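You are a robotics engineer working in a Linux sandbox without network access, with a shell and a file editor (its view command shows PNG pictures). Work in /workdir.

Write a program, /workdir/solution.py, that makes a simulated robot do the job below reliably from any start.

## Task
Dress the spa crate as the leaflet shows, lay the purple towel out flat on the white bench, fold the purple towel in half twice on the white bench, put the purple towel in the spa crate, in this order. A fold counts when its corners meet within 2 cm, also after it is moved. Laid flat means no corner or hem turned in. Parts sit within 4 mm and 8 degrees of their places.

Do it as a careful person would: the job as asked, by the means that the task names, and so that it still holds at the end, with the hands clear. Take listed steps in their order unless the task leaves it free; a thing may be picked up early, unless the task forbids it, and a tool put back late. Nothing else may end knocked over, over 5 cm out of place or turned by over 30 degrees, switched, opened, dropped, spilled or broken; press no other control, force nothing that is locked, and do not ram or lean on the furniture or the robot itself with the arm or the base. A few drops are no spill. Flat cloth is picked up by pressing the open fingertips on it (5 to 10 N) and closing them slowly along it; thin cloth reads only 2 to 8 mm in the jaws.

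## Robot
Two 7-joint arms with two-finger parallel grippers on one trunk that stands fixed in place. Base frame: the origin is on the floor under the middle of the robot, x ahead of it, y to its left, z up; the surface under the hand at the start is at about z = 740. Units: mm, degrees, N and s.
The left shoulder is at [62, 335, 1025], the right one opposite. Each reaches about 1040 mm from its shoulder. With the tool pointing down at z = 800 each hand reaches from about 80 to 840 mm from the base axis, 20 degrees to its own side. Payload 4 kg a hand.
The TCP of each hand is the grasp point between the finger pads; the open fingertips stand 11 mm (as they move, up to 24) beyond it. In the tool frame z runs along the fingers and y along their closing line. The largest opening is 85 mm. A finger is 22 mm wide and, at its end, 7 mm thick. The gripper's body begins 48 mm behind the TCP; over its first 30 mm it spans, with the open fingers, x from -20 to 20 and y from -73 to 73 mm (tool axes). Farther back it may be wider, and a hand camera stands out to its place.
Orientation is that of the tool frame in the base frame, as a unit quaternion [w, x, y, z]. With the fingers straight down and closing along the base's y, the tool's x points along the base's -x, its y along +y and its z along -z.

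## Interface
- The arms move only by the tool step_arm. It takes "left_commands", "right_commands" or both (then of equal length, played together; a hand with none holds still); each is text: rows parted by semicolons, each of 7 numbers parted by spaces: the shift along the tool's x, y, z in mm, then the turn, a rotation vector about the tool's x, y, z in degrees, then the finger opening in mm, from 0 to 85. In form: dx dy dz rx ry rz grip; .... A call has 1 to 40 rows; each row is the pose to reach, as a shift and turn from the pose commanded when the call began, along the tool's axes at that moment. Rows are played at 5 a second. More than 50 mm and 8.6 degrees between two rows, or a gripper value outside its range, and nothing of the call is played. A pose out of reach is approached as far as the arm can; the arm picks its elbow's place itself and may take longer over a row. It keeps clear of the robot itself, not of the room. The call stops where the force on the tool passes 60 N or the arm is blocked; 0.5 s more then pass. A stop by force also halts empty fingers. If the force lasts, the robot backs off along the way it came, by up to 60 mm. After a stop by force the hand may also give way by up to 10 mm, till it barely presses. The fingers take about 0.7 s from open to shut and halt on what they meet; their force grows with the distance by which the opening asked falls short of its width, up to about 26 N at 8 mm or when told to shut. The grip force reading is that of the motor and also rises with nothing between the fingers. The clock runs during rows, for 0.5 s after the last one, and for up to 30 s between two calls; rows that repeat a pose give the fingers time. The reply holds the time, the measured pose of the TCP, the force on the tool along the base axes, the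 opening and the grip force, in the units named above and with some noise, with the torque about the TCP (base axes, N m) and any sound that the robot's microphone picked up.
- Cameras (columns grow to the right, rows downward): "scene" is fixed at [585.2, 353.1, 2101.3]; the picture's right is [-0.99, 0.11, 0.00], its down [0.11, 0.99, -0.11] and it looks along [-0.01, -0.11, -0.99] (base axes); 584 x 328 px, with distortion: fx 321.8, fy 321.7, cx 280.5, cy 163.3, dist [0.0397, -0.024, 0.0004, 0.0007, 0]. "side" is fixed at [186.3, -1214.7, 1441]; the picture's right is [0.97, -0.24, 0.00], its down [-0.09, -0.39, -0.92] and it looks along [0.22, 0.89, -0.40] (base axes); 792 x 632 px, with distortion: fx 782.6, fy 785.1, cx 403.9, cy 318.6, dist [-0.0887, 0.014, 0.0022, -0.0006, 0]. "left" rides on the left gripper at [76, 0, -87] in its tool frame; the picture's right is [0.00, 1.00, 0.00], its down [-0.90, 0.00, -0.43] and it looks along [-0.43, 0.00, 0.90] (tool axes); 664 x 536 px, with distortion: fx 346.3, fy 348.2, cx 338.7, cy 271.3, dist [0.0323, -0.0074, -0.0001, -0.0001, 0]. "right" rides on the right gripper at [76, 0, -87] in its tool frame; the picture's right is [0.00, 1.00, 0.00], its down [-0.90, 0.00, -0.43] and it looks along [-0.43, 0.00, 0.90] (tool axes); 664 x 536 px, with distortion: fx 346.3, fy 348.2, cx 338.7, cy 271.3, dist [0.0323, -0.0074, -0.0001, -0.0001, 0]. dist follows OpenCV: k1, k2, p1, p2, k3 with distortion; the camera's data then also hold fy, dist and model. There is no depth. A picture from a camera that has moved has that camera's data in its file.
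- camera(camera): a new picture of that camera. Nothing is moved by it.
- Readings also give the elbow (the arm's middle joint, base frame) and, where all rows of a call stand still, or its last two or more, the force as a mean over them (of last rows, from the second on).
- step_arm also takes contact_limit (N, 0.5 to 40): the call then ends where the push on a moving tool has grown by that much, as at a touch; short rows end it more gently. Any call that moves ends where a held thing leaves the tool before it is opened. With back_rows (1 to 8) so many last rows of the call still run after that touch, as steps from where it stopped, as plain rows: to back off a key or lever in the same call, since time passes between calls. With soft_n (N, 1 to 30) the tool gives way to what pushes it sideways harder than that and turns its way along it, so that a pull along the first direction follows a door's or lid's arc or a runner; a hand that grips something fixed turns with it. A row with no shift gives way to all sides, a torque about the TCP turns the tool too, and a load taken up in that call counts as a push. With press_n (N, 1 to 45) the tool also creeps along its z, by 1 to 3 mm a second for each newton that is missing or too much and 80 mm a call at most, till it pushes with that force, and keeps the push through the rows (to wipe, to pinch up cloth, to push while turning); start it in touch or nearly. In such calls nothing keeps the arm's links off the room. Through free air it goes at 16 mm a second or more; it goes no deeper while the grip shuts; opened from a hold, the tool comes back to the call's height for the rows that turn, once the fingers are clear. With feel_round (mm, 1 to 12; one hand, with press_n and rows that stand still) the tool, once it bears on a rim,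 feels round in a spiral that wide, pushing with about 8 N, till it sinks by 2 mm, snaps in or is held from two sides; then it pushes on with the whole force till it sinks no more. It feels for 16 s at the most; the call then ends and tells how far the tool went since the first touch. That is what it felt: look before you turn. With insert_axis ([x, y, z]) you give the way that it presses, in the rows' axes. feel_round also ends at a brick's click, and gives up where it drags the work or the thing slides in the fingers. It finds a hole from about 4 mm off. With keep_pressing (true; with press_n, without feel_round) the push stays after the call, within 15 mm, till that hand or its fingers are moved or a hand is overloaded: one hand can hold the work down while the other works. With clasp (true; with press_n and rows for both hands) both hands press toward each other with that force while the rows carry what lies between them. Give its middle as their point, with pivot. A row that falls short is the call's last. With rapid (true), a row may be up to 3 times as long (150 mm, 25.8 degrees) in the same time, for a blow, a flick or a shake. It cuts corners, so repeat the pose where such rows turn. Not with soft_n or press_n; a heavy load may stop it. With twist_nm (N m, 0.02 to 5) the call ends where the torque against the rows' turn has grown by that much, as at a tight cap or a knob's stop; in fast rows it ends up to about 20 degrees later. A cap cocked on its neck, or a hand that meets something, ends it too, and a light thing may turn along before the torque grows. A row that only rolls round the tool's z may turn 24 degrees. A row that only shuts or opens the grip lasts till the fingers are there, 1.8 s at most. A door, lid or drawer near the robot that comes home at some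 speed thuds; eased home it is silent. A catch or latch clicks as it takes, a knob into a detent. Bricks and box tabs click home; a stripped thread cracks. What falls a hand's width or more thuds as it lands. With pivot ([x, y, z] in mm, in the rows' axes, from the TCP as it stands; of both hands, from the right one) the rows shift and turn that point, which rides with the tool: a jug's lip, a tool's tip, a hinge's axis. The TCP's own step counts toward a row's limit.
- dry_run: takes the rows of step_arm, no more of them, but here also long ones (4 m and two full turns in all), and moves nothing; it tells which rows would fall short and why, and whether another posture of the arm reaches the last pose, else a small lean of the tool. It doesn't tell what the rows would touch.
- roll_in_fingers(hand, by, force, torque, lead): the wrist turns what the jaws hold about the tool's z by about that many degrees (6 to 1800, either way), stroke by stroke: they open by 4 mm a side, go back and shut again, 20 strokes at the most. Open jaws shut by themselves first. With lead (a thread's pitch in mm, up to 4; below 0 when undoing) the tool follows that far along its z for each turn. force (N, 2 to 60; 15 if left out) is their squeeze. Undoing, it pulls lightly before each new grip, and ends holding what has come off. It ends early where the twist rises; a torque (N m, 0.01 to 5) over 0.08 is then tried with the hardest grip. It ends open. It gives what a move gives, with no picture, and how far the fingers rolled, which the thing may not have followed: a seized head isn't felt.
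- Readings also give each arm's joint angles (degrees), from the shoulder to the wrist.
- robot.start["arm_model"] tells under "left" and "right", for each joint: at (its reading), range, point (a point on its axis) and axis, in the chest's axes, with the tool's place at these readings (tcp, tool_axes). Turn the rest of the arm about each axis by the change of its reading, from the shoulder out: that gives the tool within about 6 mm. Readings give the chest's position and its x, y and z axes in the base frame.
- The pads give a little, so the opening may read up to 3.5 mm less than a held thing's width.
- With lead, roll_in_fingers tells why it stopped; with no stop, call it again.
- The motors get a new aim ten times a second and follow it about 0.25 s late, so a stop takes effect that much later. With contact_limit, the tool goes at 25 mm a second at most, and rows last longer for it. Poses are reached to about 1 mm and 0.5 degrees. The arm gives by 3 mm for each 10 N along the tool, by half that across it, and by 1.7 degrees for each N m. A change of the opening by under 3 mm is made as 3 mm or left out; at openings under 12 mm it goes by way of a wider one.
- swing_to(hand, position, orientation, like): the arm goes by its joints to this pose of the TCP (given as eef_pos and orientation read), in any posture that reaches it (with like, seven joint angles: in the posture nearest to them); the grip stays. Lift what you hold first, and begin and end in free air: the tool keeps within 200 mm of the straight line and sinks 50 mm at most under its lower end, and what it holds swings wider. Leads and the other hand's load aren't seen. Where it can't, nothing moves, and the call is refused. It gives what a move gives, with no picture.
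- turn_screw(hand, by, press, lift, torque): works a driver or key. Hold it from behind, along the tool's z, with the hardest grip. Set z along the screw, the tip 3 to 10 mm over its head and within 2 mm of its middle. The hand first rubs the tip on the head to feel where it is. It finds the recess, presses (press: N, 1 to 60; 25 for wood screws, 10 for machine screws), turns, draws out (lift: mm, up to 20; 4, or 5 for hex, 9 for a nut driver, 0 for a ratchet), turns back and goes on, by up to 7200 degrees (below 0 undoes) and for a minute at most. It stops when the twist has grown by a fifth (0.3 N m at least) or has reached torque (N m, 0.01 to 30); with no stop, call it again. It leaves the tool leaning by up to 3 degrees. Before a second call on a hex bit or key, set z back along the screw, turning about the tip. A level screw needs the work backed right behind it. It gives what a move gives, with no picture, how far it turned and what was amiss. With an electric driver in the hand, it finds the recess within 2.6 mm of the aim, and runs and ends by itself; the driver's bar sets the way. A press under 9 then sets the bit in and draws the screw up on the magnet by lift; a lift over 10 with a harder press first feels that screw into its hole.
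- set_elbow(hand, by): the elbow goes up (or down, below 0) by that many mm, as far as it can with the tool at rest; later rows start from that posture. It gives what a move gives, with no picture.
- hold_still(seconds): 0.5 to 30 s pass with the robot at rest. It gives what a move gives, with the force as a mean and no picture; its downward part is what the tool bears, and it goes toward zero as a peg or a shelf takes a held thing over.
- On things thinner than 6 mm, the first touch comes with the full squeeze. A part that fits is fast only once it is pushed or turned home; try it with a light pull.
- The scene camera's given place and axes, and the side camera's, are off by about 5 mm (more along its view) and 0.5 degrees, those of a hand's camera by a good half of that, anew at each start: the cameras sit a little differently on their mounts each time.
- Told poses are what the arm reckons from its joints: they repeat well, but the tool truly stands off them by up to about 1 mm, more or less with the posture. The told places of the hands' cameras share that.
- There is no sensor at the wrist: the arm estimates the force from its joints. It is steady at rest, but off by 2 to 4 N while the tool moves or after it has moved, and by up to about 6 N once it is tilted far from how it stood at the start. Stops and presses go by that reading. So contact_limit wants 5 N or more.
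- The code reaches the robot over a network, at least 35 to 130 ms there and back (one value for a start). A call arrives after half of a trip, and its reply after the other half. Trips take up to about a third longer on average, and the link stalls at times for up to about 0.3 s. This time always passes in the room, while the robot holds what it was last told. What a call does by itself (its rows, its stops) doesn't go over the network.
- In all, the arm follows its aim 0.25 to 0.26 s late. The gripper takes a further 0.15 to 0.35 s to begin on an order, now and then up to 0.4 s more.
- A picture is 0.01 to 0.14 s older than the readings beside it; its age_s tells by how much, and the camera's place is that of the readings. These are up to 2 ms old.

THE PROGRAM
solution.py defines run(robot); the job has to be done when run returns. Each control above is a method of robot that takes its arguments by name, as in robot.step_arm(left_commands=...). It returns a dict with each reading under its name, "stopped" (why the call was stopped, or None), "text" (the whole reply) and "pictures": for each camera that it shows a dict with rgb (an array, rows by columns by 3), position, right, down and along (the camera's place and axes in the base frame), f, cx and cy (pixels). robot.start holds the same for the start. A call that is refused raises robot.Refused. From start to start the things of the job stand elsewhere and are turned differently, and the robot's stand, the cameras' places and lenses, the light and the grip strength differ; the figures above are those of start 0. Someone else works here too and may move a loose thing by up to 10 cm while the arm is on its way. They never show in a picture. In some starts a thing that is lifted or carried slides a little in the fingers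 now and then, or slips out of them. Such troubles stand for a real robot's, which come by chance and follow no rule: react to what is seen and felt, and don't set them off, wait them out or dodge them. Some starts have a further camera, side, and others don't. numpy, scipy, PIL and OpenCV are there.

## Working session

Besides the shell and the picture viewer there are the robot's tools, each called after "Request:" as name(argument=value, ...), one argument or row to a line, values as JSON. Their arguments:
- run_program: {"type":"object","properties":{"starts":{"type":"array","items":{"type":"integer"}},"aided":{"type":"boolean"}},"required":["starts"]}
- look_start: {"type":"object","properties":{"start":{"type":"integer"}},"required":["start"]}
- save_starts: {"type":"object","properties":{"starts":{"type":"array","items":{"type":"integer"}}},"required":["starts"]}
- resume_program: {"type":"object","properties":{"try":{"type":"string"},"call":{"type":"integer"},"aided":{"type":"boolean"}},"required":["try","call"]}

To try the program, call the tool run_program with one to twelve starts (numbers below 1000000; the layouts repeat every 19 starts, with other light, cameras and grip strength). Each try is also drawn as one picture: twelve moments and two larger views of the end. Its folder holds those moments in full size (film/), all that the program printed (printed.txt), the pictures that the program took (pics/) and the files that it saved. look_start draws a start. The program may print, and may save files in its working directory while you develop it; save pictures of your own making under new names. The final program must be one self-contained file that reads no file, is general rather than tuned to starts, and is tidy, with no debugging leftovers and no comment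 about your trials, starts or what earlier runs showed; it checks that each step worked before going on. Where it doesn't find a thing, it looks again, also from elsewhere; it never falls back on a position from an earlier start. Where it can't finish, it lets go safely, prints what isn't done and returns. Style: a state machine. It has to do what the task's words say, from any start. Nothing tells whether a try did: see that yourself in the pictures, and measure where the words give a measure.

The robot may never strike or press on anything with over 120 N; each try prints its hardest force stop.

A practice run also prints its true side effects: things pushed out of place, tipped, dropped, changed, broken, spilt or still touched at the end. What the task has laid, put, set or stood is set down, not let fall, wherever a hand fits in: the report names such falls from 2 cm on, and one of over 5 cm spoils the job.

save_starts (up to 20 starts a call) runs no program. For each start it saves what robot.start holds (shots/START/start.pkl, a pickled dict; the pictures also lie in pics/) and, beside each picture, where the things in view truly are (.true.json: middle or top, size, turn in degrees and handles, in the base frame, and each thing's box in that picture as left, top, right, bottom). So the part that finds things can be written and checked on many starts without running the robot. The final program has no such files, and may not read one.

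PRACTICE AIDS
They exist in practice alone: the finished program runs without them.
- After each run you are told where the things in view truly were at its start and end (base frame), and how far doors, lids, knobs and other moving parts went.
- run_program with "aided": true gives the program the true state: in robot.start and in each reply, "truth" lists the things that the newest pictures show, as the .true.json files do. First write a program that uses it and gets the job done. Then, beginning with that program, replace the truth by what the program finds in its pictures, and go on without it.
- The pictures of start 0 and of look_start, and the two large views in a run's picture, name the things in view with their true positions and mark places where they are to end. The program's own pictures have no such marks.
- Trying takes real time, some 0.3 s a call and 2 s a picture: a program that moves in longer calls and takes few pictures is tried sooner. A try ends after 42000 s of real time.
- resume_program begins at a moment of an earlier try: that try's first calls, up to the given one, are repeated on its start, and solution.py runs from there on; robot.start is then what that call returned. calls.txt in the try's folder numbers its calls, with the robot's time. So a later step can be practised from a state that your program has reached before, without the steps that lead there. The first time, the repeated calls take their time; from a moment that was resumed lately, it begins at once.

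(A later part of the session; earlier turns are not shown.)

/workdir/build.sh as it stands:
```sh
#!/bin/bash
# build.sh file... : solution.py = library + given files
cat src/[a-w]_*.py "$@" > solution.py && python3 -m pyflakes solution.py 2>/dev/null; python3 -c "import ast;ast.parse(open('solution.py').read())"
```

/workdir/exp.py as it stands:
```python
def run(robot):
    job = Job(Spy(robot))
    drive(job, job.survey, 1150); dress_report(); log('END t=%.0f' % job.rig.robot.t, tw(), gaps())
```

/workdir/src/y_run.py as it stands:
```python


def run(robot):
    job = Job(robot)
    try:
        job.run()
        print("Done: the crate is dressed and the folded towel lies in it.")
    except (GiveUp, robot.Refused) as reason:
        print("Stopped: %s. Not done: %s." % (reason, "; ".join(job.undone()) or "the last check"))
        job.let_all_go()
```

```bash
cd /workdir && cat > tools/names.py <<'EOF'
import ast, builtins, sys, symtable, re
src = open(sys.argv[1] if len(sys.argv) > 1 else 'solution.py').read()
top = symtable.symtable(src, 'x', 'exec')
defined = {s.get_name() for s in top.get_symbols() if s.is_assigned() or s.is_imported() or s.is_namespace()} | set(dir(builtins))
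def walk(t):
    for s in t.get_symbols():
        if s.is_global() and s.is_referenced() and s.get_name() not in defined: print('undefined', t.get_name(), s.get_name())
        if t.get_type() == 'function' and s.is_local() and not s.is_referenced() and not s.is_parameter() and s.get_name() != '_' and not any(s.get_name() in [x.get_name() for x in c.get_symbols()] for c in t.get_children()): print('unused local', t.get_name(), s.get_name())
    for c in t.get_children(): walk(c)
walk(top)
tree = ast.parse(src)
attrs = set(); used = set()
for n in ast.walk(tree):
    if isinstance(n, (ast.FunctionDef, ast.ClassDef)): attrs.add(n.name)
    if isinstance(n, ast.Attribute) and isinstance(n.ctx, ast.Store): attrs.add(n.attr)
    if isinstance(n, ast.ClassDef):
        for b in n.body:
            for m in ast.walk(b) if isinstance(b, (ast.Assign, ast.AnnAssign)) else ():
                if isinstance(m, ast.Name) and isinstance(m.ctx, ast.Store): attrs.add(m.id)
for n in ast.walk(tree):
    if isinstance(n, ast.Attribute) and isinstance(n.ctx, ast.Load) and isinstance(n.value, ast.Name) and n.value.id in ('self', 'rig', 'meeting', 'ply', 'pinch', 'outline', 'view', 'scene', 'arm') and n.attr not in attrs: print('attr?', n.value.id, n.attr, n.lineno)
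for name in sorted(attrs | (defined - set(dir(builtins)))):
    if len(re.findall(r'\b%s\b' % name, src)) < 2 and not name.startswith('__'): print('unused', name)
EOF
./build.sh src/y_run.py && python tools/names.py && cat src/g_dress.py
```

```text
unused local residuals pose
unused local residuals offset
unused local residuals trial
unused local notch_share notches
unused local square_corner back
unused local corners frame
unused local corners size
unused local hem_hidden points
unused local layer_corners every
unused local plan_lay hand
unused local plan_lay spots
unused local __init__ chest
unused local play back
unused local set_grip here
unused local pinch start
unused local carry first
unused local release track
unused local paths side
unused local spread inward
unused local spread turned
unused local spread points
unused local fold_lengthwise goal
unused local fold_lengthwise pinch
unused force


# ---------------------------------------------------------------- the job: looking round

class GiveUp(Exception):
    """A step has failed too often."""


class Lookout:
    """Keeps the scene up to date with the hands' cameras."""

    def __init__(self, robot):
        self.rig, self.scene, self.tries = Rig(robot), Scene(), Counter()

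    def count(self, what, limit):
        self.tries[what] += 1
        if self.tries[what] > limit:
            raise GiveUp("%s failed %d times" % (what, limit))

    def park(self, *hands):
        goals = {hand: PARKS[hand] for hand in hands if not self.rig.is_at(hand, PARKS[hand])}
        if goals:
            self.rig.travel(goals, 1000, self.scene.solids())

    def go(self, hand, goal, height=CLEAR_Z + 35, **options):
        """Takes one hand to a pose, with the other out of its way."""
        self.park(*set(HANDS) - {hand})
        return self.rig.travel({hand: goal}, height, self.scene.solids(), **options)

    def view(self, hand, target, distance, slant, unlike=(), rolled=False, grip=85):
        goal = plan_view(self.rig.arms[hand], self.scene, target, distance, slant, self.rig.pose(hand),
                         [] if rolled else [view.pose.p for view in unlike], [view.tool for view in unlike] * rolled)
        self.go(hand, goal, grip=grip)
        return self.rig.look(hand)

    def barred(self, view):
        """The pixels where no part is to be sought: off the bench, on the leaflet's drawings, on the crate's label."""
        barred = view.hidden | ~view.cover(box_corners((198, -400, BENCH_Z), (978, 780, BENCH_Z + 70)))
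        barred |= view.cover(self.scene.leaflet.apply(on_leaflet([(-215, 15), (215, 15), (215, 300), (-215, 300)])))
        return barred

    def covers(self, view, held=()):
        """The pixels where the crate may be hidden."""
        solids = [solid for part in PARTS if self.scene.place_of(part) for solid in part_solids(part, self.scene.place_of(part))]
        towel = ndimage.binary_dilation(ndimage.binary_opening(view.mask("purple"), iterations=2), iterations=6)
        return np.any([view.hidden, towel] + [view.cover(solid.corners(), 2) for solid in [*solids, *held]], axis=0)

    def find_crate(self, views):
        crate, score = locate(views, CRATE_MARKS, np.arange(0.0, 360, 4))
        if score > 1.4:
            self.scene.crate = crate
        return score > 1.4

    def follow_crate(self, view, held=()):
        """Fits the crate to a view, where it stood or else wherever it now shows; tells whether it fits."""
        known = self.scene.crate
        for anew in (False, True):
            if not anew or self.find_crate([view, self.rig.look("scene")]):
                crate, _, agreed, shown = fit_crate([view], self.scene.crate, covers=[self.covers(view, held)])
                if agreed > max(45, 0.7 * shown):
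                    self.scene.crate = crate
                    return True
        self.scene.crate = known
        return False

    def crate_has_moved(self, view, held=()):
        crate, _, agreed, shown = fit_crate([view], self.scene.crate, covers=[self.covers(view, held)])
        return shown > 70 and (agreed < 0.4 * shown or agreed > 0.75 * shown and norm(crate.p - self.scene.crate.p) > 7)

    def watch_crate(self, hand, held=lambda: (), grip=85):
        """Looks at the whole crate until its edges fit; gives that view."""
        views = []
        for _ in range(5):
            views.append(self.view(hand, self.scene.crate.p, 370, 10, views[-2:], rolled=True, grip=grip))
            if self.follow_crate(views[-1], held()):
                return views[-1]
        raise GiveUp("the crate's edges don't show")

    def calibrate(self, hand):
        """Finds how the hand's camera sits on its mount, from three views of the crate with the wrist rolled."""
        views = []
        for _ in range(8):
            views = views[-2:] + [self.view(hand, self.scene.crate.p, 400, 16, views[-2:], rolled=True)]
            self.find_crate(views[-1:])
            crate, mount, agreed, shown = fit_crate(views, self.scene.crate, calibrate=True)
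            if len(views) == 3 and agreed > max(200, 0.75 * shown):
                self.scene.crate, self.rig.mount[hand] = crate, mount
                for view in views:
                    view.pose = view.told @ mount
                return views
        raise GiveUp("the crate's edges don't show")

    def find_parts(self, views):
        """Notes the loose parts that the views show, and gives those that two of them agree on."""
        barred, sure = [self.barred(view) for view in views], []
        for part in (part for part in PARTS if part not in self.scene.seated):
            patches = [patch for patch in map(Patch.find, views, [part] * len(views), barred) if patch]
            patches.sort(key=lambda patch: -patch.area * (1.2 - patch.cut.mean()))
            patches = [patch for patch in patches if norm(patch.place - patches[0].place) < 90][:3]
            if len(patches) > 1 or patches and part not in self.scene.loose:
                pose, fits = pose_part(part, patches)
                if len(patches) > 1 and fits:
                    sure.append(part)
                if part in sure or part not in self.scene.loose:
                    self.scene.loose[part] = pose
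        return sure

    def find_fixtures(self, views):
        """Notes the leaflet, the board and the towel's heap, to keep clear of them."""
        scene, grid = self.scene, Grid((200, -400), (980, 780), 5.0)
        scene.leaflet = locate(views, LEAFLET_MARKS, np.arange(-135.0, -44, 3))[0]
        scene.board = locate(views, BOARD_MARKS, np.arange(-180.0, 0, 3))[0]
        heap = np.sum([grid.draw(view, view.mask("purple"), BENCH_Z + 20) for view in views], 0) > 0.6
        if heap.any():
            middle, size, angle = cv2.minAreaRect(grid.xy[largest(heap)].astype(np.float32))
            scene.towel = Solid(Pose(at(middle, BENCH_Z), turn(UP, angle)), (size[0] / 2, size[1] / 2, 25))


# ---------------------------------------------------------------- the job: dressing the crate

class Dresser(Lookout):
    """The states that dress the crate. Each state gives the next."""

    loaded = False

    def survey(self):
        rig = self.rig
        rig.play({hand: rig.track(hand, [rig.pose(hand).at_height(max(rig.pose(hand).p[2], 1100))], 85) for hand in HANDS})
        self.park(*HANDS)
        for hand in HANDS:
            rig.swing(hand, PARKS[hand])
        views = [rig.look(camera) for camera in ("scene", *HANDS)]
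        self.find_fixtures(views)
        while not self.find_crate(views):
            self.count("finding the crate", 3)
            views.append(self.view("right", at((550, 100), BENCH_Z), 550, 20, views[3:]))
        views += self.calibrate("left")
        near = self.calibrate("right")
        for _ in range(2):
            near.append(self.view("right", at((560, -150), BENCH_Z), 520, 36, near[3:]))
        self.find_fixtures(views[:1] + views[-3:] + near)
        self.find_parts(near)
        return self.choose_part

    def choose_part(self):
        self.part = next((part for part in PARTS if part not in self.scene.seated), None)
        return self.inspect if self.part else self.turn_to_towel

    def search(self):
        """Looks the bench over, piece by piece, for a part that is not where it was."""
        self.count("finding the " + self.part.name, 6)
        last = self.scene.loose.pop(self.part, self.rig.pose("right")).p
        places = lattice((400, 720), (-200, 120, 440), BENCH_Z)
        for place in [at(np.clip(last[:2], (350, -280), (800, 600)), BENCH_Z), *places[np.argsort(norm(places - last))]]:
            hand, views = "left" if place[1] > 250 else "right", []
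            for _ in range(2):
                views.append(self.view(hand, place, 480, 34, views))
            self.find_parts(views)
            if self.part in self.scene.loose:
                return self.inspect
        raise GiveUp("the %s is nowhere to be seen" % self.part.name)

    def inspect(self):
        """Looks at the part from two sides, or more."""
        if self.part not in self.scene.loose:
            return self.search
        views = []
        for _ in range(4):
            place = self.scene.loose[self.part].p
            views.append(self.view("left" if place[1] > 250 else "right", place, 310, 38, views[-3:]))
            if len(views) > 1 and self.part in self.find_parts(views[-3:]):
                return self.plan
        return self.search

    def plan(self):
        """Chooses a grasp that leads to the seat, or else to a better place; failing both, moves a neighbour away."""
        scene, part = self.scene, self.part
        self.count("placing the " + part.name, 10)
        given = (self.rig.arms, scene, part, scene.loose[part])
        wanted = part is next(other for other in PARTS if other not in scene.seated)
        if part is BOW:
            wanted &= min(solid.distance(scene.loose[part].p) for solid in scene.things(part)) > 40
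        self.transfer = plan_seating(*given) if wanted else None
        if not self.transfer or self.transfer.merit < 150:
            staging = plan_staging(*given)
            if not self.transfer or staging and staging.merit > self.transfer.merit + 15 * self.tries["placing the " + part.name]:
                self.transfer = staging
        if self.transfer:
            return self.take
        others = [other for other in scene.loose if other is not part and norm(scene.loose[other].p - scene.loose[part].p) < 130]
        self.part = min(others, key=lambda other: norm(scene.loose[other].p - scene.loose[part].p)
                        + 50 * self.tries["placing the " + other.name], default=part)
        return self.inspect

    def take(self):
        rig, part, transfer, hand = self.rig, self.part, self.transfer, self.transfer.hand
        pose = self.scene.loose[part]
        if not self.go(hand, (pose @ transfer.grasp).at_height(CLEAR_Z + 35), grip=85):
            return self.inspect
        seen = follow_part(part, rig.look(hand), pose, (3, 3, 0.7, 1, 1, 2))
        if not seen or norm(seen.p - pose.p) > 6:
            return self.inspect
        self.taken_from = tool = pose @ transfer.grasp
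        top = max(solid.corners()[:, 2].max() for solid in part_solids(part, pose))
        rig.move(hand, tool.at_height(min(top + 32, CLEAR_Z + 35)), grip=transfer.take_opening, step=30, rest=1)
        if rig.move(hand, tool, step=5, contact_limit=8) and rig.pose(hand).p[2] > tool.p[2] + 5:
            rig.move(hand, rig.pose(hand).at_height(CLEAR_Z + 35), step=25)
            return self.inspect
        self.in_hand = rig.pose(hand).inv() @ pose
        self.in_hand = self.in_hand.moved(-self.in_hand.p * [0, 1, 0])
        rig.set_grip(hand, 56 if part is BOW else transfer.width - 12, rows=4)
        if part is BOW:
            rig.set_grip(hand, 0)
        self.carry_z = CLEAR_Z + norm(self.in_hand.apply(box_corners(-part.half, part.half))).max()
        self.dropped, self.loaded = False, True
        if self.holds():
            rig.move(hand, rig.pose(hand).moved(20 * UP), rig.pose(hand).at_height(self.carry_z), step=20)
        if not self.holds():
            return self.recover
        del self.scene.loose[part]
        return self.bring_to_seat if transfer.to_seat else self.set_down

    def holds(self):
        width = self.transfer.width
        least = 30 if self.part is BOW else width - 6
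        self.dropped |= "left the tool" in self.rig.reading["text"] or not least < self.rig.opening(self.transfer.hand) < width + 5
        return not self.dropped

    def let_go(self, opening):
        rig, hand = self.rig, self.transfer.hand
        rig.set_grip(hand, opening, rows=3)
        self.loaded = False
        rig.move(hand, rig.pose(hand), rig.pose(hand).moved(25 * UP), step=10)
        rig.move(hand, rig.pose(hand).at_height(max(rig.pose(hand).p[2], CLEAR_Z + 40)), step=30)

    def recover(self):
        """The part is not in the fingers: it is sought under the hand first."""
        tool = self.rig.pose(self.transfer.hand)
        self.let_go(min(85, self.rig.opening(self.transfer.hand) + 16))
        self.scene.loose[self.part] = Pose(at(tool.p, BENCH_Z + 25))
        return self.search

    def lower(self, tool):
        """Sets the part down at a tool pose and lets go."""
        rig, hand = self.rig, self.transfer.hand
        self.go(hand, tool.at_height(self.carry_z), self.carry_z, step=35)
        if self.holds():
            rig.move(hand, tool.moved(30 * UP), step=25, rest=1)
        if self.holds():
            rig.move(hand, tool, step=4, contact_limit=6)
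        if not self.holds():
            return self.recover
        self.scene.loose[self.part] = rig.pose(hand) @ self.in_hand
        self.let_go(self.transfer.leave_opening)
        return self.choose_part

    def set_down(self):
        return self.lower(self.transfer.goal @ self.in_hand.inv())

    def put_back(self):
        hand = self.transfer.hand
        self.rig.move(hand, self.rig.pose(hand).at_height(self.carry_z), step=20)
        return self.lower(self.taken_from)

    def seat_tool(self):
        return self.scene.crate @ self.transfer.goal @ self.in_hand.inv()

    def held_solids(self):
        return part_solids(self.part, self.rig.pose(self.transfer.hand) @ self.in_hand)

    def see_bow_in_hand(self, view):
        """The soft bow creeps along the fingers as they squeeze it: notes where it now sits."""
        squeeze = min(1.0, (view.opening + 0.5) / 79)
        seen = follow_part(BOW, view, view.tool @ self.in_hand, (0.05, 0.5, 2, 0.05, 0.05, 0.5), view.tool.R, squeeze)
        if seen:
            self.in_hand = Pose((view.tool.inv() @ seen).p * [1, 0, 1], self.in_hand.R)

    def bring_to_seat(self):
        """Looks at the crate with the part in hand, and goes over the seat."""
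        rig, hand = self.rig, self.transfer.hand
        for _ in range(2):
            self.watch_crate(hand, self.held_solids, None)
            there = self.holds() and self.go(hand, self.seat_tool().at_height(self.carry_z), self.carry_z, step=35)
            if not self.holds():
                return self.recover
            if there and not self.crate_has_moved(rig.look(hand), self.held_solids()):
                break
        return self.seat if there else self.put_back

    def seat(self):
        """Lowers the part into its pocket, or the bow's clip onto the wall, trying to either side if it is held up."""
        rig, hand, bow = self.rig, self.transfer.hand, self.part is BOW
        mouth = 13 if bow else INSERT_TOP - POCKET_FLOOR
        if bow:
            offsets = np.outer((0, 1, -1, 2, -2, 3, -3), 1.5 * self.scene.crate.R[:, 1])
        else:
            ways = heading(bearing(rig.pose(hand).R[:, 1]) + np.array([0, 90, 270, 0, 180, 90, 270]))
            offsets = np.array([0, 2.3, 2.3, 2.5, 2.5, 4.6, 4.6])[:, None] * ways
        rig.move(hand, self.seat_tool().at_height(self.carry_z), step=10)
        if rig.move(hand, self.seat_tool().moved((mouth + 10) * UP), step=5, contact_limit=10):
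            return self.put_back if self.holds() else self.recover
        if bow:
            self.see_bow_in_hand(rig.look(hand))
        for offset in offsets:
            tool = self.seat_tool().moved(offset)
            rig.move(hand, tool.moved((mouth + 6) * UP), step=5, rest=1)
            rig.move(hand, tool.moved(-4 * UP), step=2.5, contact_limit=14 if bow else 7)
            if not self.holds():
                return self.recover
            short = rig.pose(hand).p[2] - tool.p[2]
            if bow and short < 6.5 and "snap" not in rig.reading["text"]:
                rig.shift(hand, -12 * UP, step=2.5, contact_limit=35)
            if short < 4 or bow and "snap" in rig.reading["text"]:
                self.scene.seated[self.part] = self.transfer.goal
                self.let_go(self.transfer.leave_opening)
                return self.check_part
            rig.move(hand, rig.pose(hand).at_height(tool.p[2] + mouth + 6), step=5)
        return self.put_back

    def sits(self, part, views):
        """Whether the views show the part in its place."""
        pose = self.scene.place_of(part)
        patches = [patch for patch in (Patch.near(view, part, pose) for view in views) if patch]
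        if part is BOW and patches:
            seen, cost = fit_patches(part, patches, pose, (3, 2, 3, 4, 4, 3))
            miss = pose.inv() @ seen
            return cost < 60 and norm(miss.p / (6, 8, 9)) < 1 and norm(rotvec(miss.R)) < 14
        return bool(patches) and all(patch.lies_on(part, pose) for patch in patches)

    def confirm(self, part, hand, views):
        """Adds views until they show the part in its place; if three more don't, it counts as loose again."""
        for more in range(4):
            if more:
                views.append(self.view(hand, self.scene.place_of(part).p, 280, 35, views[-2:]))
            if len(views) > 1 and self.sits(part, views[-2:]):
                return True
        self.scene.loose[part] = self.scene.crate @ self.scene.seated.pop(part)
        return False

    def check_part(self):
        self.confirm(self.part, self.transfer.hand, [self.watch_crate(self.transfer.hand)])
        return self.choose_part
```

```bash
cd /workdir && ./build.sh src/x_dbg.py exp.py && python tools/names.py | grep -v "unused"
```

```text
(no output)
```

Request:
run_program(
  starts=[19,20,21,22,23,26,29,31,32,33,34,35],
  aided=true,
)

```text
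start 19: the program ran to its end; ended at 705 s after 324 calls; force stops 0; side effects: none; picture: runs/027_start19/film.png
truly, at the start (base frame, mm): spa crate middle [465.0, 143.0, 758.0], turned 110.0 degrees; citrus lotion bottle middle [389.0, -158.0, 795.0], turned -134.0 degrees; bath salts jar middle [537.0, -316.0, 774.0], turned -156.0 degrees; guest soap middle [604.0, -182.0, 782.0], turned -92.0 degrees; red votive candle middle [814.0, -5.0, 765.0], turned 92.0 degrees; yellow clip bow middle [713.0, -162.0, 761.0], turned 162.0 degrees; purple towel middle [573.0, 425.0, 761.0], its own corners [[469.0, 380.0, 745.0], [573.0, 347.0, 745.0], [685.0, 325.0, 746.0], [488.0, 408.0, 794.0]], 28% lying open; white bench top [588.0, 190.0, 740.0], turned -90.0 degrees; spa crate top [455.0, 171.0, 745.0], turned 110.0 degrees; spa goods board middle [635.0, -180.0, 753.0], turned -94.0 degrees; spa crate leaflet middle [875.0, 261.0, 873.0], turned -84.0 degrees
truly, at the end (base frame, mm): spa crate middle [465.0, 144.0, 758.0], turned 110.0 degrees; citrus lotion bottle middle [411.0, 19.0, 803.0], turned -149.0 degrees; bath salts jar middle [470.0, 40.0, 782.0], turned -68.0 degrees; guest soap middle [528.0, 62.0, 782.0], turned -69.0 degrees; red votive candle middle [587.0, 82.0, 773.0], turned 51.0 degrees; yellow clip bow middle [568.0, 302.0, 767.0], turned 114.0 degrees; purple towel middle [573.0, 425.0, 761.0], its own corners [[469.0, 380.0, 745.0], [573.0, 347.0, 745.0], [685.0, 325.0, 746.0], [488.0, 408.0, 794.0]], 28% lying open; white bench top [588.0, 190.0, 740.0], turned -90.0 degrees; spa crate top [454.0, 172.0, 745.0], turned 110.0 degrees; tulle frill middle [339.0, -638.0, 971.0]; fern gift bag back handle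 middle [317.0, -650.0, 1009.0], turned -90.0 degrees; fern gift bag front handle middle [271.0, -655.0, 1003.0], turned -88.0 degrees; bottle cap middle [294.0, -616.0, 914.0], turned -83.0 degrees; tulle frill middle [338.0, -669.0, 975.0]; fern gift bow middle [253.0, -659.0, 986.0], turned -88.0 degrees; lilac gift bag back handle middle [545.0, -727.0, 1002.0], turned -91.0 degrees

start 20: the program ran to its end; ended at 324 s after 167 calls; force stops 0; side effects: none; picture: runs/027_start20/film.png
truly, at the start (base frame, mm): spa crate middle [498.0, 94.0, 758.0], turned 95.0 degrees; citrus lotion bottle middle [818.0, -87.0, 795.0], turned 10.0 degrees; bath salts jar middle [661.0, -314.0, 774.0], turned -65.0 degrees; guest soap middle [423.0, -134.0, 779.0], turned 36.0 degrees; red votive candle middle [723.0, -12.0, 765.0], turned 146.0 degrees; yellow clip bow middle [450.0, -218.0, 761.0], turned -7.0 degrees; purple towel middle [600.0, 444.0, 760.0], its own corners [[485.0, 409.0, 745.0], [581.0, 363.0, 746.0], [748.0, 367.0, 748.0], [516.0, 456.0, 783.0]], 28% lying open; white bench top [588.0, 190.0, 740.0], turned -90.0 degrees; spa crate top [496.0, 124.0, 745.0], turned 95.0 degrees; tulle frill middle [339.0, -638.0, 971.0]; tulle frill middle [337.0, -670.0, 975.0]; lilac gift bag back handle middle [545.0, -727.0, 1002.0], turned -91.0 degrees; lilac gift bag front handle middle [510.0, -736.0, 997.0], turned -89.0 degrees; fern gift bag back handle middle [317.0, -650.0, 1009.0], turned -90.0 degrees; peony gift bag back handle middle [472.0, -755.0, 1022.0], turned -92.0 degrees; lilac gift bow middle [492.0, -754.0, 1000.0], turned -89.0 degrees
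truly, at the end (base frame, mm): spa crate middle [497.0, 96.0, 758.0], turned 95.0 degrees; citrus lotion bottle middle [412.0, -10.0, 803.0], turned 8.0 degrees; bath salts jar middle [475.0, -4.0, 782.0], turned 23.0 degrees; guest soap middle [394.0, -94.0, 753.0], turned 50.0 degrees; red votive candle middle [598.0, 6.0, 773.0], turned 32.0 degrees; yellow clip bow middle [450.0, -218.0, 761.0], turned -7.0 degrees; purple towel middle [600.0, 444.0, 760.0], its own corners [[485.0, 409.0, 745.0], [581.0, 363.0, 746.0], [748.0, 367.0, 748.0], [516.0, 456.0, 783.0]], 28% lying open; white bench top [588.0, 190.0, 740.0], turned -90.0 degrees; spa crate top [495.0, 126.0, 745.0], turned 95.0 degrees; spa goods board middle [553.0, -172.0, 753.0], turned -94.0 degrees

start 21: the program ran to its end; ended at 1150 s after 500 calls; force stops 0; side effects: guest towel is still touched; picture: runs/027_start21/film.png
truly, at the start (base frame, mm): spa crate middle [526.0, 110.0, 758.0], turned -108.0 degrees; citrus lotion bottle middle [685.0, -315.0, 795.0], turned 58.0 degrees; bath salts jar middle [511.0, -144.0, 782.0], turned -65.0 degrees; guest soap middle [517.0, -242.0, 782.0], turned -43.0 degrees; red votive candle middle [696.0, -249.0, 765.0], turned -167.0 degrees; yellow clip bow middle [385.0, -219.0, 757.0], turned 78.0 degrees; purple towel middle [615.0, 377.0, 761.0], its own corners [[516.0, 322.0, 746.0], [622.0, 302.0, 744.0], [748.0, 299.0, 747.0], [550.0, 383.0, 792.0]], 28% lying open; white bench top [588.0, 190.0, 740.0], turned -90.0 degrees; spa crate top [517.0, 81.0, 745.0], turned -108.0 degrees; spa goods board middle [522.0, -184.0, 753.0], turned -89.0 degrees; spa crate leaflet middle [852.0, 277.0, 873.0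], turned -89.0 degrees
truly, at the end (base frame, mm): spa crate middle [527.0, 111.0, 758.0], turned -108.0 degrees; citrus lotion bottle middle [646.0, 179.0, 803.0], turned -16.0 degrees; bath salts jar middle [588.0, 197.0, 782.0], turned 14.0 degrees; guest soap middle [527.0, 216.0, 782.0], turned 72.0 degrees; red votive candle middle [469.0, 235.0, 773.0], turned 135.0 degrees; yellow clip bow middle [375.0, 55.0, 799.0], turned -109.0 degrees; purple towel middle [540.0, 370.0, 1182.0], its own corners [[528.0, 453.0, 1014.0], [545.0, 285.0, 953.0], [563.0, 479.0, 1236.0], [493.0, 379.0, 1358.0]], 13% lying open; white bench top [588.0, 190.0, 740.0], turned -90.0 degrees; spa crate top [518.0, 82.0, 745.0], turned -108.0 degrees; tulle frill middle [339.0, -638.0, 971.0]; fern gift bag back handle middle [317.0, -650.0, 1009.0], turned -90.0 degrees; fern gift bag front handle middle [271.0, -655.0, 1003.0], turned -88.0 degrees; bottle cap middle [294.0, -616.0, 914.0], turned -83.0 degrees; tulle frill middle [337.0, -670.0, 975.0]; fern gift bow middle [253.0, -659.0, 986.0], turned -88.0 degrees; lilac gift bag back handle middle [545.0, -727.0, 1002.0], turned -91.0 degrees

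start 22: the program ran to its end; ended at 1161 s after 542 calls; force stops 0; side effects: none; picture: runs/027_start22/film.png
truly, at the start (base frame, mm): spa crate middle [651.0, 79.0, 758.0], turned 90.0 degrees; citrus lotion bottle middle [755.0, -160.0, 795.0], turned 143.0 degrees; bath salts jar middle [494.0, -299.0, 763.0], turned 7.0 degrees; guest soap middle [390.0, 45.0, 774.0], turned -88.0 degrees; red votive candle middle [712.0, -283.0, 765.0], turned 96.0 degrees; yellow clip bow middle [446.0, -121.0, 761.0], turned -153.0 degrees; purple towel middle [633.0, 405.0, 759.0], its own corners [[519.0, 386.0, 745.0], [604.0, 336.0, 744.0], [734.0, 266.0, 743.0], [549.0, 428.0, 800.0]], 29% lying open; white bench top [588.0, 190.0, 740.0], turned -90.0 degrees; spa crate top [651.0, 109.0, 745.0], turned 90.0 degrees; spa goods board middle [492.0, -172.0, 753.0], turned -80.0 degrees
truly, at the end (base frame, mm): spa crate middle [648.0, 82.0, 758.0], turned 89.0 degrees; citrus lotion bottle middle [553.0, -16.0, 803.0], turned 80.0 degrees; bath salts jar middle [616.0, -16.0, 782.0], turned 148.0 degrees; guest soap middle [679.0, -16.0, 782.0], turned -90.0 degrees; red votive candle middle [739.0, -17.0, 773.0], turned -155.0 degrees; yellow clip bow middle [778.0, 180.0, 799.0], turned 89.0 degrees; purple towel middle [496.0, 465.0, 747.0], its own corners [[550.0, 256.0, 743.0], [521.0, 257.0, 750.0], [574.0, 664.0, 753.0], [578.0, 669.0, 743.0]], 52% lying open; white bench top [588.0, 190.0, 740.0], turned -90.0 degrees; spa crate top [649.0, 113.0, 745.0], turned 89.0 degrees; tulle frill middle [339.0, -638.0, 971.0]; fern gift bag back handle middle [317.0, -650.0, 1009.0], turned -90.0 degrees; fern gift bag front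 handle middle [271.0, -655.0, 1003.0], turned -88.0 degrees; bottle cap middle [294.0, -616.0, 914.0], turned -83.0 degrees; tulle frill middle [337.0, -670.0, 975.0]; fern gift bow middle [253.0, -659.0, 986.0], turned -88.0 degrees; spa crate leaflet middle [902.0, 210.0, 873.0], turned -90.0 degrees

start 23: the program ran to its end; ended at 839 s after 395 calls; force stops 0; side effects: none; picture: runs/027_start23/film.png
truly, at the start (base frame, mm): spa crate middle [501.0, 67.0, 758.0], turned -89.0 degrees; citrus lotion bottle middle [596.0, -131.0, 803.0], turned 123.0 degrees; bath salts jar middle [412.0, -246.0, 774.0], turned 99.0 degrees; guest soap middle [803.0, -233.0, 774.0], turned -106.0 degrees; red votive candle middle [790.0, -160.0, 760.0], turned 89.0 degrees; yellow clip bow middle [766.0, -312.0, 753.0], turned 151.0 degrees; purple towel middle [608.0, 366.0, 762.0], its own corners [[510.0, 312.0, 746.0], [622.0, 290.0, 743.0], [737.0, 286.0, 746.0], [544.0, 382.0, 783.0]], 27% lying open; white bench top [588.0, 190.0, 740.0], turned -90.0 degrees; spa crate top [501.0, 37.0, 745.0], turned -89.0 degrees; tulle frill middle [339.0, -638.0, 971.0]; lilac gift bag back handle middle [545.0, -727.0, 1002.0], turned -91.0 degrees; peony gift bag back handle middle [472.0, -755.0, 1022.0], turned -92.0 degrees; fern gift bag back handle middle [317.0, -650.0, 1009.0], turned -90.0 degrees; lilac gift bag front handle middle [510.0, -736.0, 997.0], turned -89.0 degrees; tulle frill middle [337.0, -670.0, 975.0]; lilac gift bow middle [492.0, -754.0, 1000.0], turned -89.0 degrees
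truly, at the end (base frame, mm): spa crate middle [501.0, 66.0, 758.0], turned -88.0 degrees; citrus lotion bottle middle [591.0, 167.0, 803.0], turned 31.0 degrees; bath salts jar middle [529.0, 166.0, 782.0], turned -10.0 degrees; guest soap middle [466.0, 164.0, 782.0], turned -88.0 degrees; red votive candle middle [404.0, 163.0, 773.0], turned -126.0 degrees; yellow clip bow middle [376.0, -42.0, 799.0], turned -86.0 degrees; purple towel middle [489.0, 23.0, 759.0], its own corners [[601.0, -21.0, 748.0], [600.0, -21.0, 755.0], [579.0, -24.0, 748.0], [590.0, -19.0, 748.0]], 26% lying open; white bench top [588.0, 190.0, 740.0], turned -90.0 degrees; spa crate top [502.0, 36.0, 745.0], turned -88.0 degrees; tulle frill middle [339.0, -638.0, 971.0]; fern gift bag back handle middle [317.0, -650.0, 1009.0], turned -90.0 degrees; fern gift bag front handle middle [271.0, -655.0, 1003.0], turned -88.0 degrees; bottle cap middle [294.0, -616.0, 914.0], turned -83.0 degrees; tulle frill middle [337.0, -670.0, 975.0]; fern gift bow middle [253.0, -659.0, 986.0], turned -88.0 degrees; lilac gift bag back handle middle [545.0, -727.0, 1002.0], turned -91.0 degrees

start 26: the program ran to its end; ended at 433 s after 229 calls; force stops 0; side effects: none; picture: runs/027_start26/film.png
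truly, at the start (base frame, mm): spa crate middle [532.0, 115.0, 758.0], turned 174.0 degrees; citrus lotion bottle middle [837.0, -261.0, 795.0], turned 25.0 degrees; bath salts jar middle [485.0, -171.0, 782.0], turned 45.0 degrees; guest soap middle [596.0, -172.0, 782.0], turned 60.0 degrees; red votive candle middle [521.0, -319.0, 760.0], turned 6.0 degrees; yellow clip bow middle [399.0, -246.0, 757.0], turned -130.0 degrees; purple towel middle [641.0, 438.0, 761.0], its own corners [[529.0, 401.0, 746.0], [618.0, 361.0, 745.0], [731.0, 317.0, 744.0], [563.0, 440.0, 800.0]], 27% lying open; white bench top [588.0, 190.0, 740.0], turned -90.0 degrees; spa crate top [501.0, 118.0, 745.0], turned 174.0 degrees; spa goods board middle [541.0, -202.0, 753.0], turned -84.0 degrees
truly, at the end (base frame, mm): spa crate middle [529.0, 114.0, 758.0], turned 174.0 degrees; citrus lotion bottle middle [619.0, 12.0, 803.0], turned 149.0 degrees; bath salts jar middle [625.0, 73.0, 782.0], turned 100.0 degrees; guest soap middle [630.0, 135.0, 782.0], turned -6.0 degrees; red votive candle middle [638.0, 197.0, 773.0], turned 75.0 degrees; yellow clip bow middle [399.0, -246.0, 757.0], turned -130.0 degrees; purple towel middle [641.0, 438.0, 761.0], its own corners [[529.0, 401.0, 746.0], [618.0, 361.0, 745.0], [731.0, 317.0, 744.0], [563.0, 440.0, 800.0]], 27% lying open; white bench top [588.0, 190.0, 740.0], turned -90.0 degrees; spa crate top [499.0, 117.0, 745.0], turned 174.0 degrees; spa goods board middle [541.0, -202.0, 753.0], turned -84.0 degrees

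start 29: the program ran to its end; ended at 1150 s after 520 calls; force stops 0; side effects: none; picture: runs/027_start29/film.png
truly, at the start (base frame, mm): spa crate middle [634.0, 65.0, 758.0], turned 102.0 degrees; citrus lotion bottle middle [414.0, -167.0, 795.0], turned 102.0 degrees; bath salts jar middle [584.0, -155.0, 782.0], turned -16.0 degrees; guest soap middle [489.0, -275.0, 774.0], turned 145.0 degrees; red votive candle middle [805.0, -183.0, 765.0], turned 175.0 degrees; yellow clip bow middle [671.0, -267.0, 758.0], turned 91.0 degrees; purple towel middle [620.0, 432.0, 762.0], its own corners [[528.0, 359.0, 746.0], [640.0, 361.0, 745.0], [761.0, 371.0, 746.0], [538.0, 406.0, 779.0]], 28% lying open; white bench top [588.0, 190.0, 740.0], turned -90.0 degrees; spa crate top [627.0, 95.0, 745.0], turned 102.0 degrees; spa goods board middle [583.0, -180.0, 753.0], turned -90.0 degrees
truly, at the end (base frame, mm): spa crate middle [633.0, 66.0, 758.0], turned 103.0 degrees; citrus lotion bottle middle [565.0, -51.0, 803.0], turned -138.0 degrees; bath salts jar middle [625.0, -38.0, 782.0], turned 152.0 degrees; guest soap middle [686.0, -25.0, 782.0], turned -77.0 degrees; red votive candle middle [744.0, -11.0, 773.0], turned -93.0 degrees; yellow clip bow middle [737.0, 191.0, 799.0], turned 102.0 degrees; purple towel middle [478.0, 464.0, 747.0], its own corners [[553.0, 663.0, 749.0], [572.0, 655.0, 748.0], [506.0, 247.0, 743.0], [522.0, 257.0, 754.0]], 52% lying open; white bench top [588.0, 190.0, 740.0], turned -90.0 degrees; spa crate top [627.0, 95.0, 745.0], turned 103.0 degrees; tulle frill middle [339.0, -638.0, 971.0]; fern gift bag back handle middle [317.0, -650.0, 1009.0], turned -90.0 degrees; fern gift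 bag front handle middle [271.0, -655.0, 1003.0], turned -88.0 degrees; tulle frill middle [337.0, -670.0, 975.0]; fern gift bow middle [253.0, -659.0, 986.0], turned -88.0 degrees; lilac gift bag back handle middle [545.0, -727.0, 1002.0], turned -91.0 degrees; peony gift bag back handle middle [472.0, -755.0, 1022.0], turned -92.0 degrees

start 31: the program ran to its end; ended at 993 s after 482 calls; force stops 0; side effects: none; picture: runs/027_start31/film.png
truly, at the start (base frame, mm): spa crate middle [474.0, 116.0, 758.0], turned 59.0 degrees; citrus lotion bottle middle [769.0, -174.0, 795.0], turned 90.0 degrees; bath salts jar middle [677.0, -153.0, 763.0], turned 117.0 degrees; guest soap middle [593.0, -124.0, 782.0], turned 52.0 degrees; red votive candle middle [479.0, -295.0, 769.0], turned -53.0 degrees; yellow clip bow middle [382.0, -235.0, 758.0], turned 96.0 degrees; purple towel middle [629.0, 426.0, 762.0], its own corners [[527.0, 391.0, 743.0], [626.0, 349.0, 743.0], [750.0, 329.0, 748.0], [553.0, 424.0, 796.0]], 27% lying open; white bench top [588.0, 190.0, 740.0], turned -90.0 degrees; spa crate top [490.0, 142.0, 745.0], turned 59.0 degrees; spa goods board middle [504.0, -195.0, 753.0], turned -71.0 degrees
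truly, at the end (base frame, mm): spa crate middle [474.0, 116.0, 758.0], turned 59.0 degrees; citrus lotion bottle middle [345.0, 77.0, 803.0], turned -146.0 degrees; bath salts jar middle [396.0, 46.0, 782.0], turned 111.0 degrees; guest soap middle [452.0, 15.0, 782.0], turned 59.0 degrees; red votive candle middle [504.0, -16.0, 773.0], turned 3.0 degrees; yellow clip bow middle [636.0, 137.0, 799.0], turned 60.0 degrees; purple towel middle [497.0, 142.0, 757.0], its own corners [[433.0, 240.0, 748.0], [427.0, 237.0, 753.0], [430.0, 240.0, 759.0], [431.0, 239.0, 766.0]], 26% lying open; white bench top [588.0, 190.0, 740.0], turned -90.0 degrees; spa crate top [490.0, 142.0, 745.0], turned 59.0 degrees; tulle frill middle [339.0, -638.0, 971.0]; fern gift bag back handle middle [317.0, -650.0, 1009.0], turned -90.0 degrees; fern gift bag front handle middle [271.0, -655.0, 1003.0], turned -88.0 degrees; bottle cap middle [294.0, -616.0, 914.0], turned -83.0 degrees; tulle frill middle [338.0, -669.0, 975.0]; fern gift bow middle [253.0, -659.0, 986.0], turned -88.0 degrees; lilac gift bag back handle middle [545.0, -727.0, 1002.0], turned -91.0 degrees

start 32: the program ran to its end; ended at 1154 s after 514 calls; force stops 0; side effects: none; picture: runs/027_start32/film.png
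truly, at the start (base frame, mm): spa crate middle [438.0, 106.0, 758.0], turned 150.0 degrees; citrus lotion bottle middle [676.0, -143.0, 803.0], turned -93.0 degrees; bath salts jar middle [780.0, -297.0, 774.0], turned -167.0 degrees; guest soap middle [429.0, -221.0, 774.0], turned -79.0 degrees; red votive candle middle [583.0, -347.0, 765.0], turned -174.0 degrees; yellow clip bow middle [789.0, -156.0, 753.0], turned -46.0 degrees; purple towel middle [623.0, 454.0, 762.0], its own corners [[538.0, 374.0, 746.0], [651.0, 383.0, 744.0], [772.0, 407.0, 747.0], [551.0, 434.0, 776.0]], 28% lying open; white bench top [588.0, 190.0, 740.0], turned -90.0 degrees; spa crate top [412.0, 122.0, 745.0], turned 150.0 degrees; tulle frill middle [339.0, -638.0, 971.0]; tulle frill middle [337.0, -670.0, 975.0]; fern gift bag back handle middle [317.0, -650.0, 1009.0], turned -90.0 degrees; peony gift bag back handle middle [472.0, -755.0, 1022.0], turned -92.0 degrees; lilac gift bag back handle middle [545.0, -727.0, 1002.0], turned -91.0 degrees; lilac gift bag front handle middle [510.0, -736.0, 997.0], turned -89.0 degrees; lilac gift bow middle [492.0, -754.0, 1000.0], turned -89.0 degrees
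truly, at the end (base frame, mm): spa crate middle [437.0, 105.0, 758.0], turned 150.0 degrees; citrus lotion bottle middle [475.0, -25.0, 803.0], turned 49.0 degrees; bath salts jar middle [508.0, 28.0, 782.0], turned 3.0 degrees; guest soap middle [537.0, 82.0, 782.0], turned -30.0 degrees; red votive candle middle [569.0, 136.0, 773.0], turned -63.0 degrees; yellow clip bow middle [415.0, 266.0, 799.0], turned 149.0 degrees; purple towel middle [547.0, 563.0, 753.0], its own corners [[628.0, 649.0, 755.0], [633.0, 651.0, 746.0], [623.0, 639.0, 748.0], [621.0, 633.0, 743.0]], 26% lying open; white bench top [588.0, 190.0, 740.0], turned -90.0 degrees; spa crate top [411.0, 121.0, 745.0], turned 150.0 degrees; tulle frill middle [339.0, -638.0, 971.0]; fern gift bag back handle middle [317.0, -650.0, 1009.0], turned -90.0 degrees; fern gift bag front handle middle [271.0, -655.0, 1003.0], turned -88.0 degrees; bottle cap middle [294.0, -616.0, 914.0], turned -83.0 degrees; tulle frill middle [337.0, -670.0, 975.0]; fern gift bow middle [253.0, -659.0, 986.0], turned -88.0 degrees; lilac gift bag back handle middle [545.0, -727.0, 1002.0], turned -91.0 degrees

start 33: the program ran to its end; ended at 1161 s after 540 calls; force stops 0; side effects: none; picture: runs/027_start33/film.png
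truly, at the start (base frame, mm): spa crate middle [576.0, 108.0, 758.0], turned -113.0 degrees; citrus lotion bottle middle [344.0, -47.0, 795.0], turned 90.0 degrees; bath salts jar middle [626.0, -197.0, 782.0], turned -70.0 degrees; guest soap middle [528.0, -132.0, 782.0], turned 77.0 degrees; red votive candle middle [829.0, -180.0, 765.0], turned -45.0 degrees; yellow clip bow middle [418.0, -224.0, 753.0], turned 14.0 degrees; purple towel middle [558.0, 421.0, 761.0], its own corners [[448.0, 383.0, 745.0], [545.0, 341.0, 745.0], [692.0, 325.0, 743.0], [469.0, 436.0, 799.0]], 27% lying open; white bench top [588.0, 190.0, 740.0], turned -90.0 degrees; spa crate top [564.0, 80.0, 745.0], turned -113.0 degrees; spa goods board middle [583.0, -180.0, 753.0], turned -90.0 degrees
truly, at the end (base frame, mm): spa crate middle [577.0, 108.0, 758.0], turned -113.0 degrees; citrus lotion bottle middle [700.0, 163.0, 803.0], turned 35.0 degrees; bath salts jar middle [644.0, 188.0, 782.0], turned -6.0 degrees; guest soap middle [586.0, 212.0, 782.0], turned 67.0 degrees; red votive candle middle [531.0, 235.0, 773.0], turned 89.0 degrees; yellow clip bow middle [420.0, 66.0, 799.0], turned -115.0 degrees; purple towel middle [477.0, 442.0, 757.0], its own corners [[516.0, 324.0, 743.0], [545.0, 559.0, 747.0], [292.0, 454.0, 757.0], [441.0, 502.0, 743.0]], 29% lying open; white bench top [588.0, 190.0, 740.0], turned -90.0 degrees; spa crate top [565.0, 80.0, 745.0], turned -113.0 degrees; tulle frill middle [339.0, -638.0, 971.0]; fern gift bag back handle middle [317.0, -650.0, 1009.0], turned -90.0 degrees; fern gift bag front handle middle [271.0, -655.0, 1003.0], turned -88.0 degrees; bottle cap middle [294.0, -616.0, 914.0], turned -83.0 degrees; tulle frill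 middle [337.0, -670.0, 975.0]; fern gift bow middle [253.0, -659.0, 986.0], turned -88.0 degrees; lilac gift bag back handle middle [545.0, -727.0, 1002.0], turned -91.0 degrees

start 34: the program ran to its end; ended at 1162 s after 555 calls; force stops 0; side effects: none; picture: runs/027_start34/film.png
truly, at the start (base frame, mm): spa crate middle [540.0, 124.0, 758.0], turned 170.0 degrees; citrus lotion bottle middle [709.0, -228.0, 803.0], turned 46.0 degrees; bath salts jar middle [508.0, -293.0, 774.0], turned -170.0 degrees; guest soap middle [589.0, -115.0, 782.0], turned -39.0 degrees; red votive candle middle [671.0, -59.0, 760.0], turned -178.0 degrees; yellow clip bow middle [497.0, -109.0, 761.0], turned 1.0 degrees; purple towel middle [601.0, 403.0, 761.0], its own corners [[495.0, 362.0, 745.0], [597.0, 324.0, 745.0], [706.0, 294.0, 748.0], [519.0, 389.0, 801.0]], 28% lying open; white bench top [588.0, 190.0, 740.0], turned -90.0 degrees; spa crate top [510.0, 130.0, 745.0], turned 170.0 degrees; tulle frill middle [339.0, -638.0, 971.0]; tulle frill middle [337.0, -670.0, 975.0]; lilac gift bag back handle middle [545.0, -727.0, 1002.0], turned -91.0 degrees; lilac gift bag front handle middle [510.0, -736.0, 997.0], turned -89.0 degrees; fern gift bag back handle middle [317.0, -650.0, 1009.0], turned -90.0 degrees; peony gift bag back handle middle [472.0, -755.0, 1022.0], turned -92.0 degrees; lilac gift bow middle [492.0, -754.0, 1000.0], turned -89.0 degrees
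truly, at the end (base frame, mm): spa crate middle [537.0, 120.0, 758.0], turned 169.0 degrees; citrus lotion bottle middle [615.0, 10.0, 803.0], turned 70.0 degrees; bath salts jar middle [627.0, 70.0, 782.0], turned 138.0 degrees; guest soap middle [640.0, 131.0, 782.0], turned -11.0 degrees; red votive candle middle [652.0, 192.0, 773.0], turned -2.0 degrees; yellow clip bow middle [466.0, 264.0, 799.0], turned 169.0 degrees; purple towel middle [592.0, 521.0, 746.0], its own corners [[701.0, 703.0, 743.0], [681.0, 712.0, 743.0], [621.0, 302.0, 743.0], [624.0, 316.0, 750.0]], 51% lying open; white bench top [588.0, 190.0, 740.0], turned -90.0 degrees; spa crate top [507.0, 126.0, 745.0], turned 169.0 degrees; spa crate leaflet middle [865.0, 202.0, 873.0], turned -80.0 degrees; tulle frill middle [339.0, -638.0, 971.0]; fern gift bag back handle middle [317.0, -650.0, 1009.0], turned -90.0 degrees; fern gift bag front handle middle [271.0, -655.0, 1003.0], turned -88.0 degrees; bottle cap middle [294.0, -616.0, 914.0], turned -83.0 degrees; tulle frill middle [337.0, -670.0, 975.0]; fern gift bow middle [253.0, -659.0, 986.0], turned -88.0 degrees

start 35: the program ran to its end; ended at 1153 s after 489 calls; force stops 0; side effects: none; picture: runs/027_start35/film.png
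truly, at the start (base frame, mm): spa crate middle [514.0, 129.0, 758.0], turned 161.0 degrees; citrus lotion bottle middle [585.0, -118.0, 803.0], turned -71.0 degrees; bath salts jar middle [752.0, -187.0, 774.0], turned 8.0 degrees; guest soap middle [834.0, -187.0, 774.0], turned -156.0 degrees; red votive candle middle [554.0, -280.0, 765.0], turned -4.0 degrees; yellow clip bow middle [409.0, -201.0, 760.0], turned -81.0 degrees; purple towel middle [552.0, 429.0, 760.0], its own corners [[442.0, 392.0, 745.0], [537.0, 350.0, 744.0], [675.0, 315.0, 749.0], [462.0, 440.0, 803.0]], 30% lying open; white bench top [588.0, 190.0, 740.0], turned -90.0 degrees; spa crate top [485.0, 139.0, 745.0], turned 161.0 degrees; spa goods board middle [519.0, -147.0, 753.0], turned -77.0 degrees; spa crate leaflet middle [852.0, 267.0, 873.0], turned -93.0 degrees
truly, at the end (base frame, mm): spa crate middle [513.0, 128.0, 758.0], turned 162.0 degrees; citrus lotion bottle middle [579.0, 9.0, 803.0], turned -32.0 degrees; bath salts jar middle [596.0, 68.0, 782.0], turned -33.0 degrees; guest soap middle [617.0, 125.0, 782.0], turned 161.0 degrees; red votive candle middle [637.0, 185.0, 773.0], turned -61.0 degrees; yellow clip bow middle [459.0, 282.0, 799.0], turned 161.0 degrees; purple towel middle [448.0, 554.0, 751.0], its own corners [[409.0, 672.0, 743.0], [499.0, 742.0, 746.0], [502.0, 356.0, 743.0], [345.0, 349.0, 743.0]], 48% lying open; white bench top [588.0, 190.0, 740.0], turned -90.0 degrees; spa crate top [484.0, 138.0, 745.0], turned 162.0 degrees; tulle frill middle [339.0, -638.0, 971.0]; fern gift bag back handle middle [317.0, -650.0, 1009.0], turned -90.0 degrees; fern gift bag front handle middle [271.0, -655.0, 1003.0], turned -88.0 degrees; tulle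 frill middle [337.0, -670.0, 975.0]; fern gift bow middle [253.0, -659.0, 986.0], turned -88.0 degrees; lilac gift bag back handle middle [545.0, -727.0, 1002.0], turned -91.0 degrees; clear cap middle [300.0, -691.0, 934.0], turned -85.0 degrees
```

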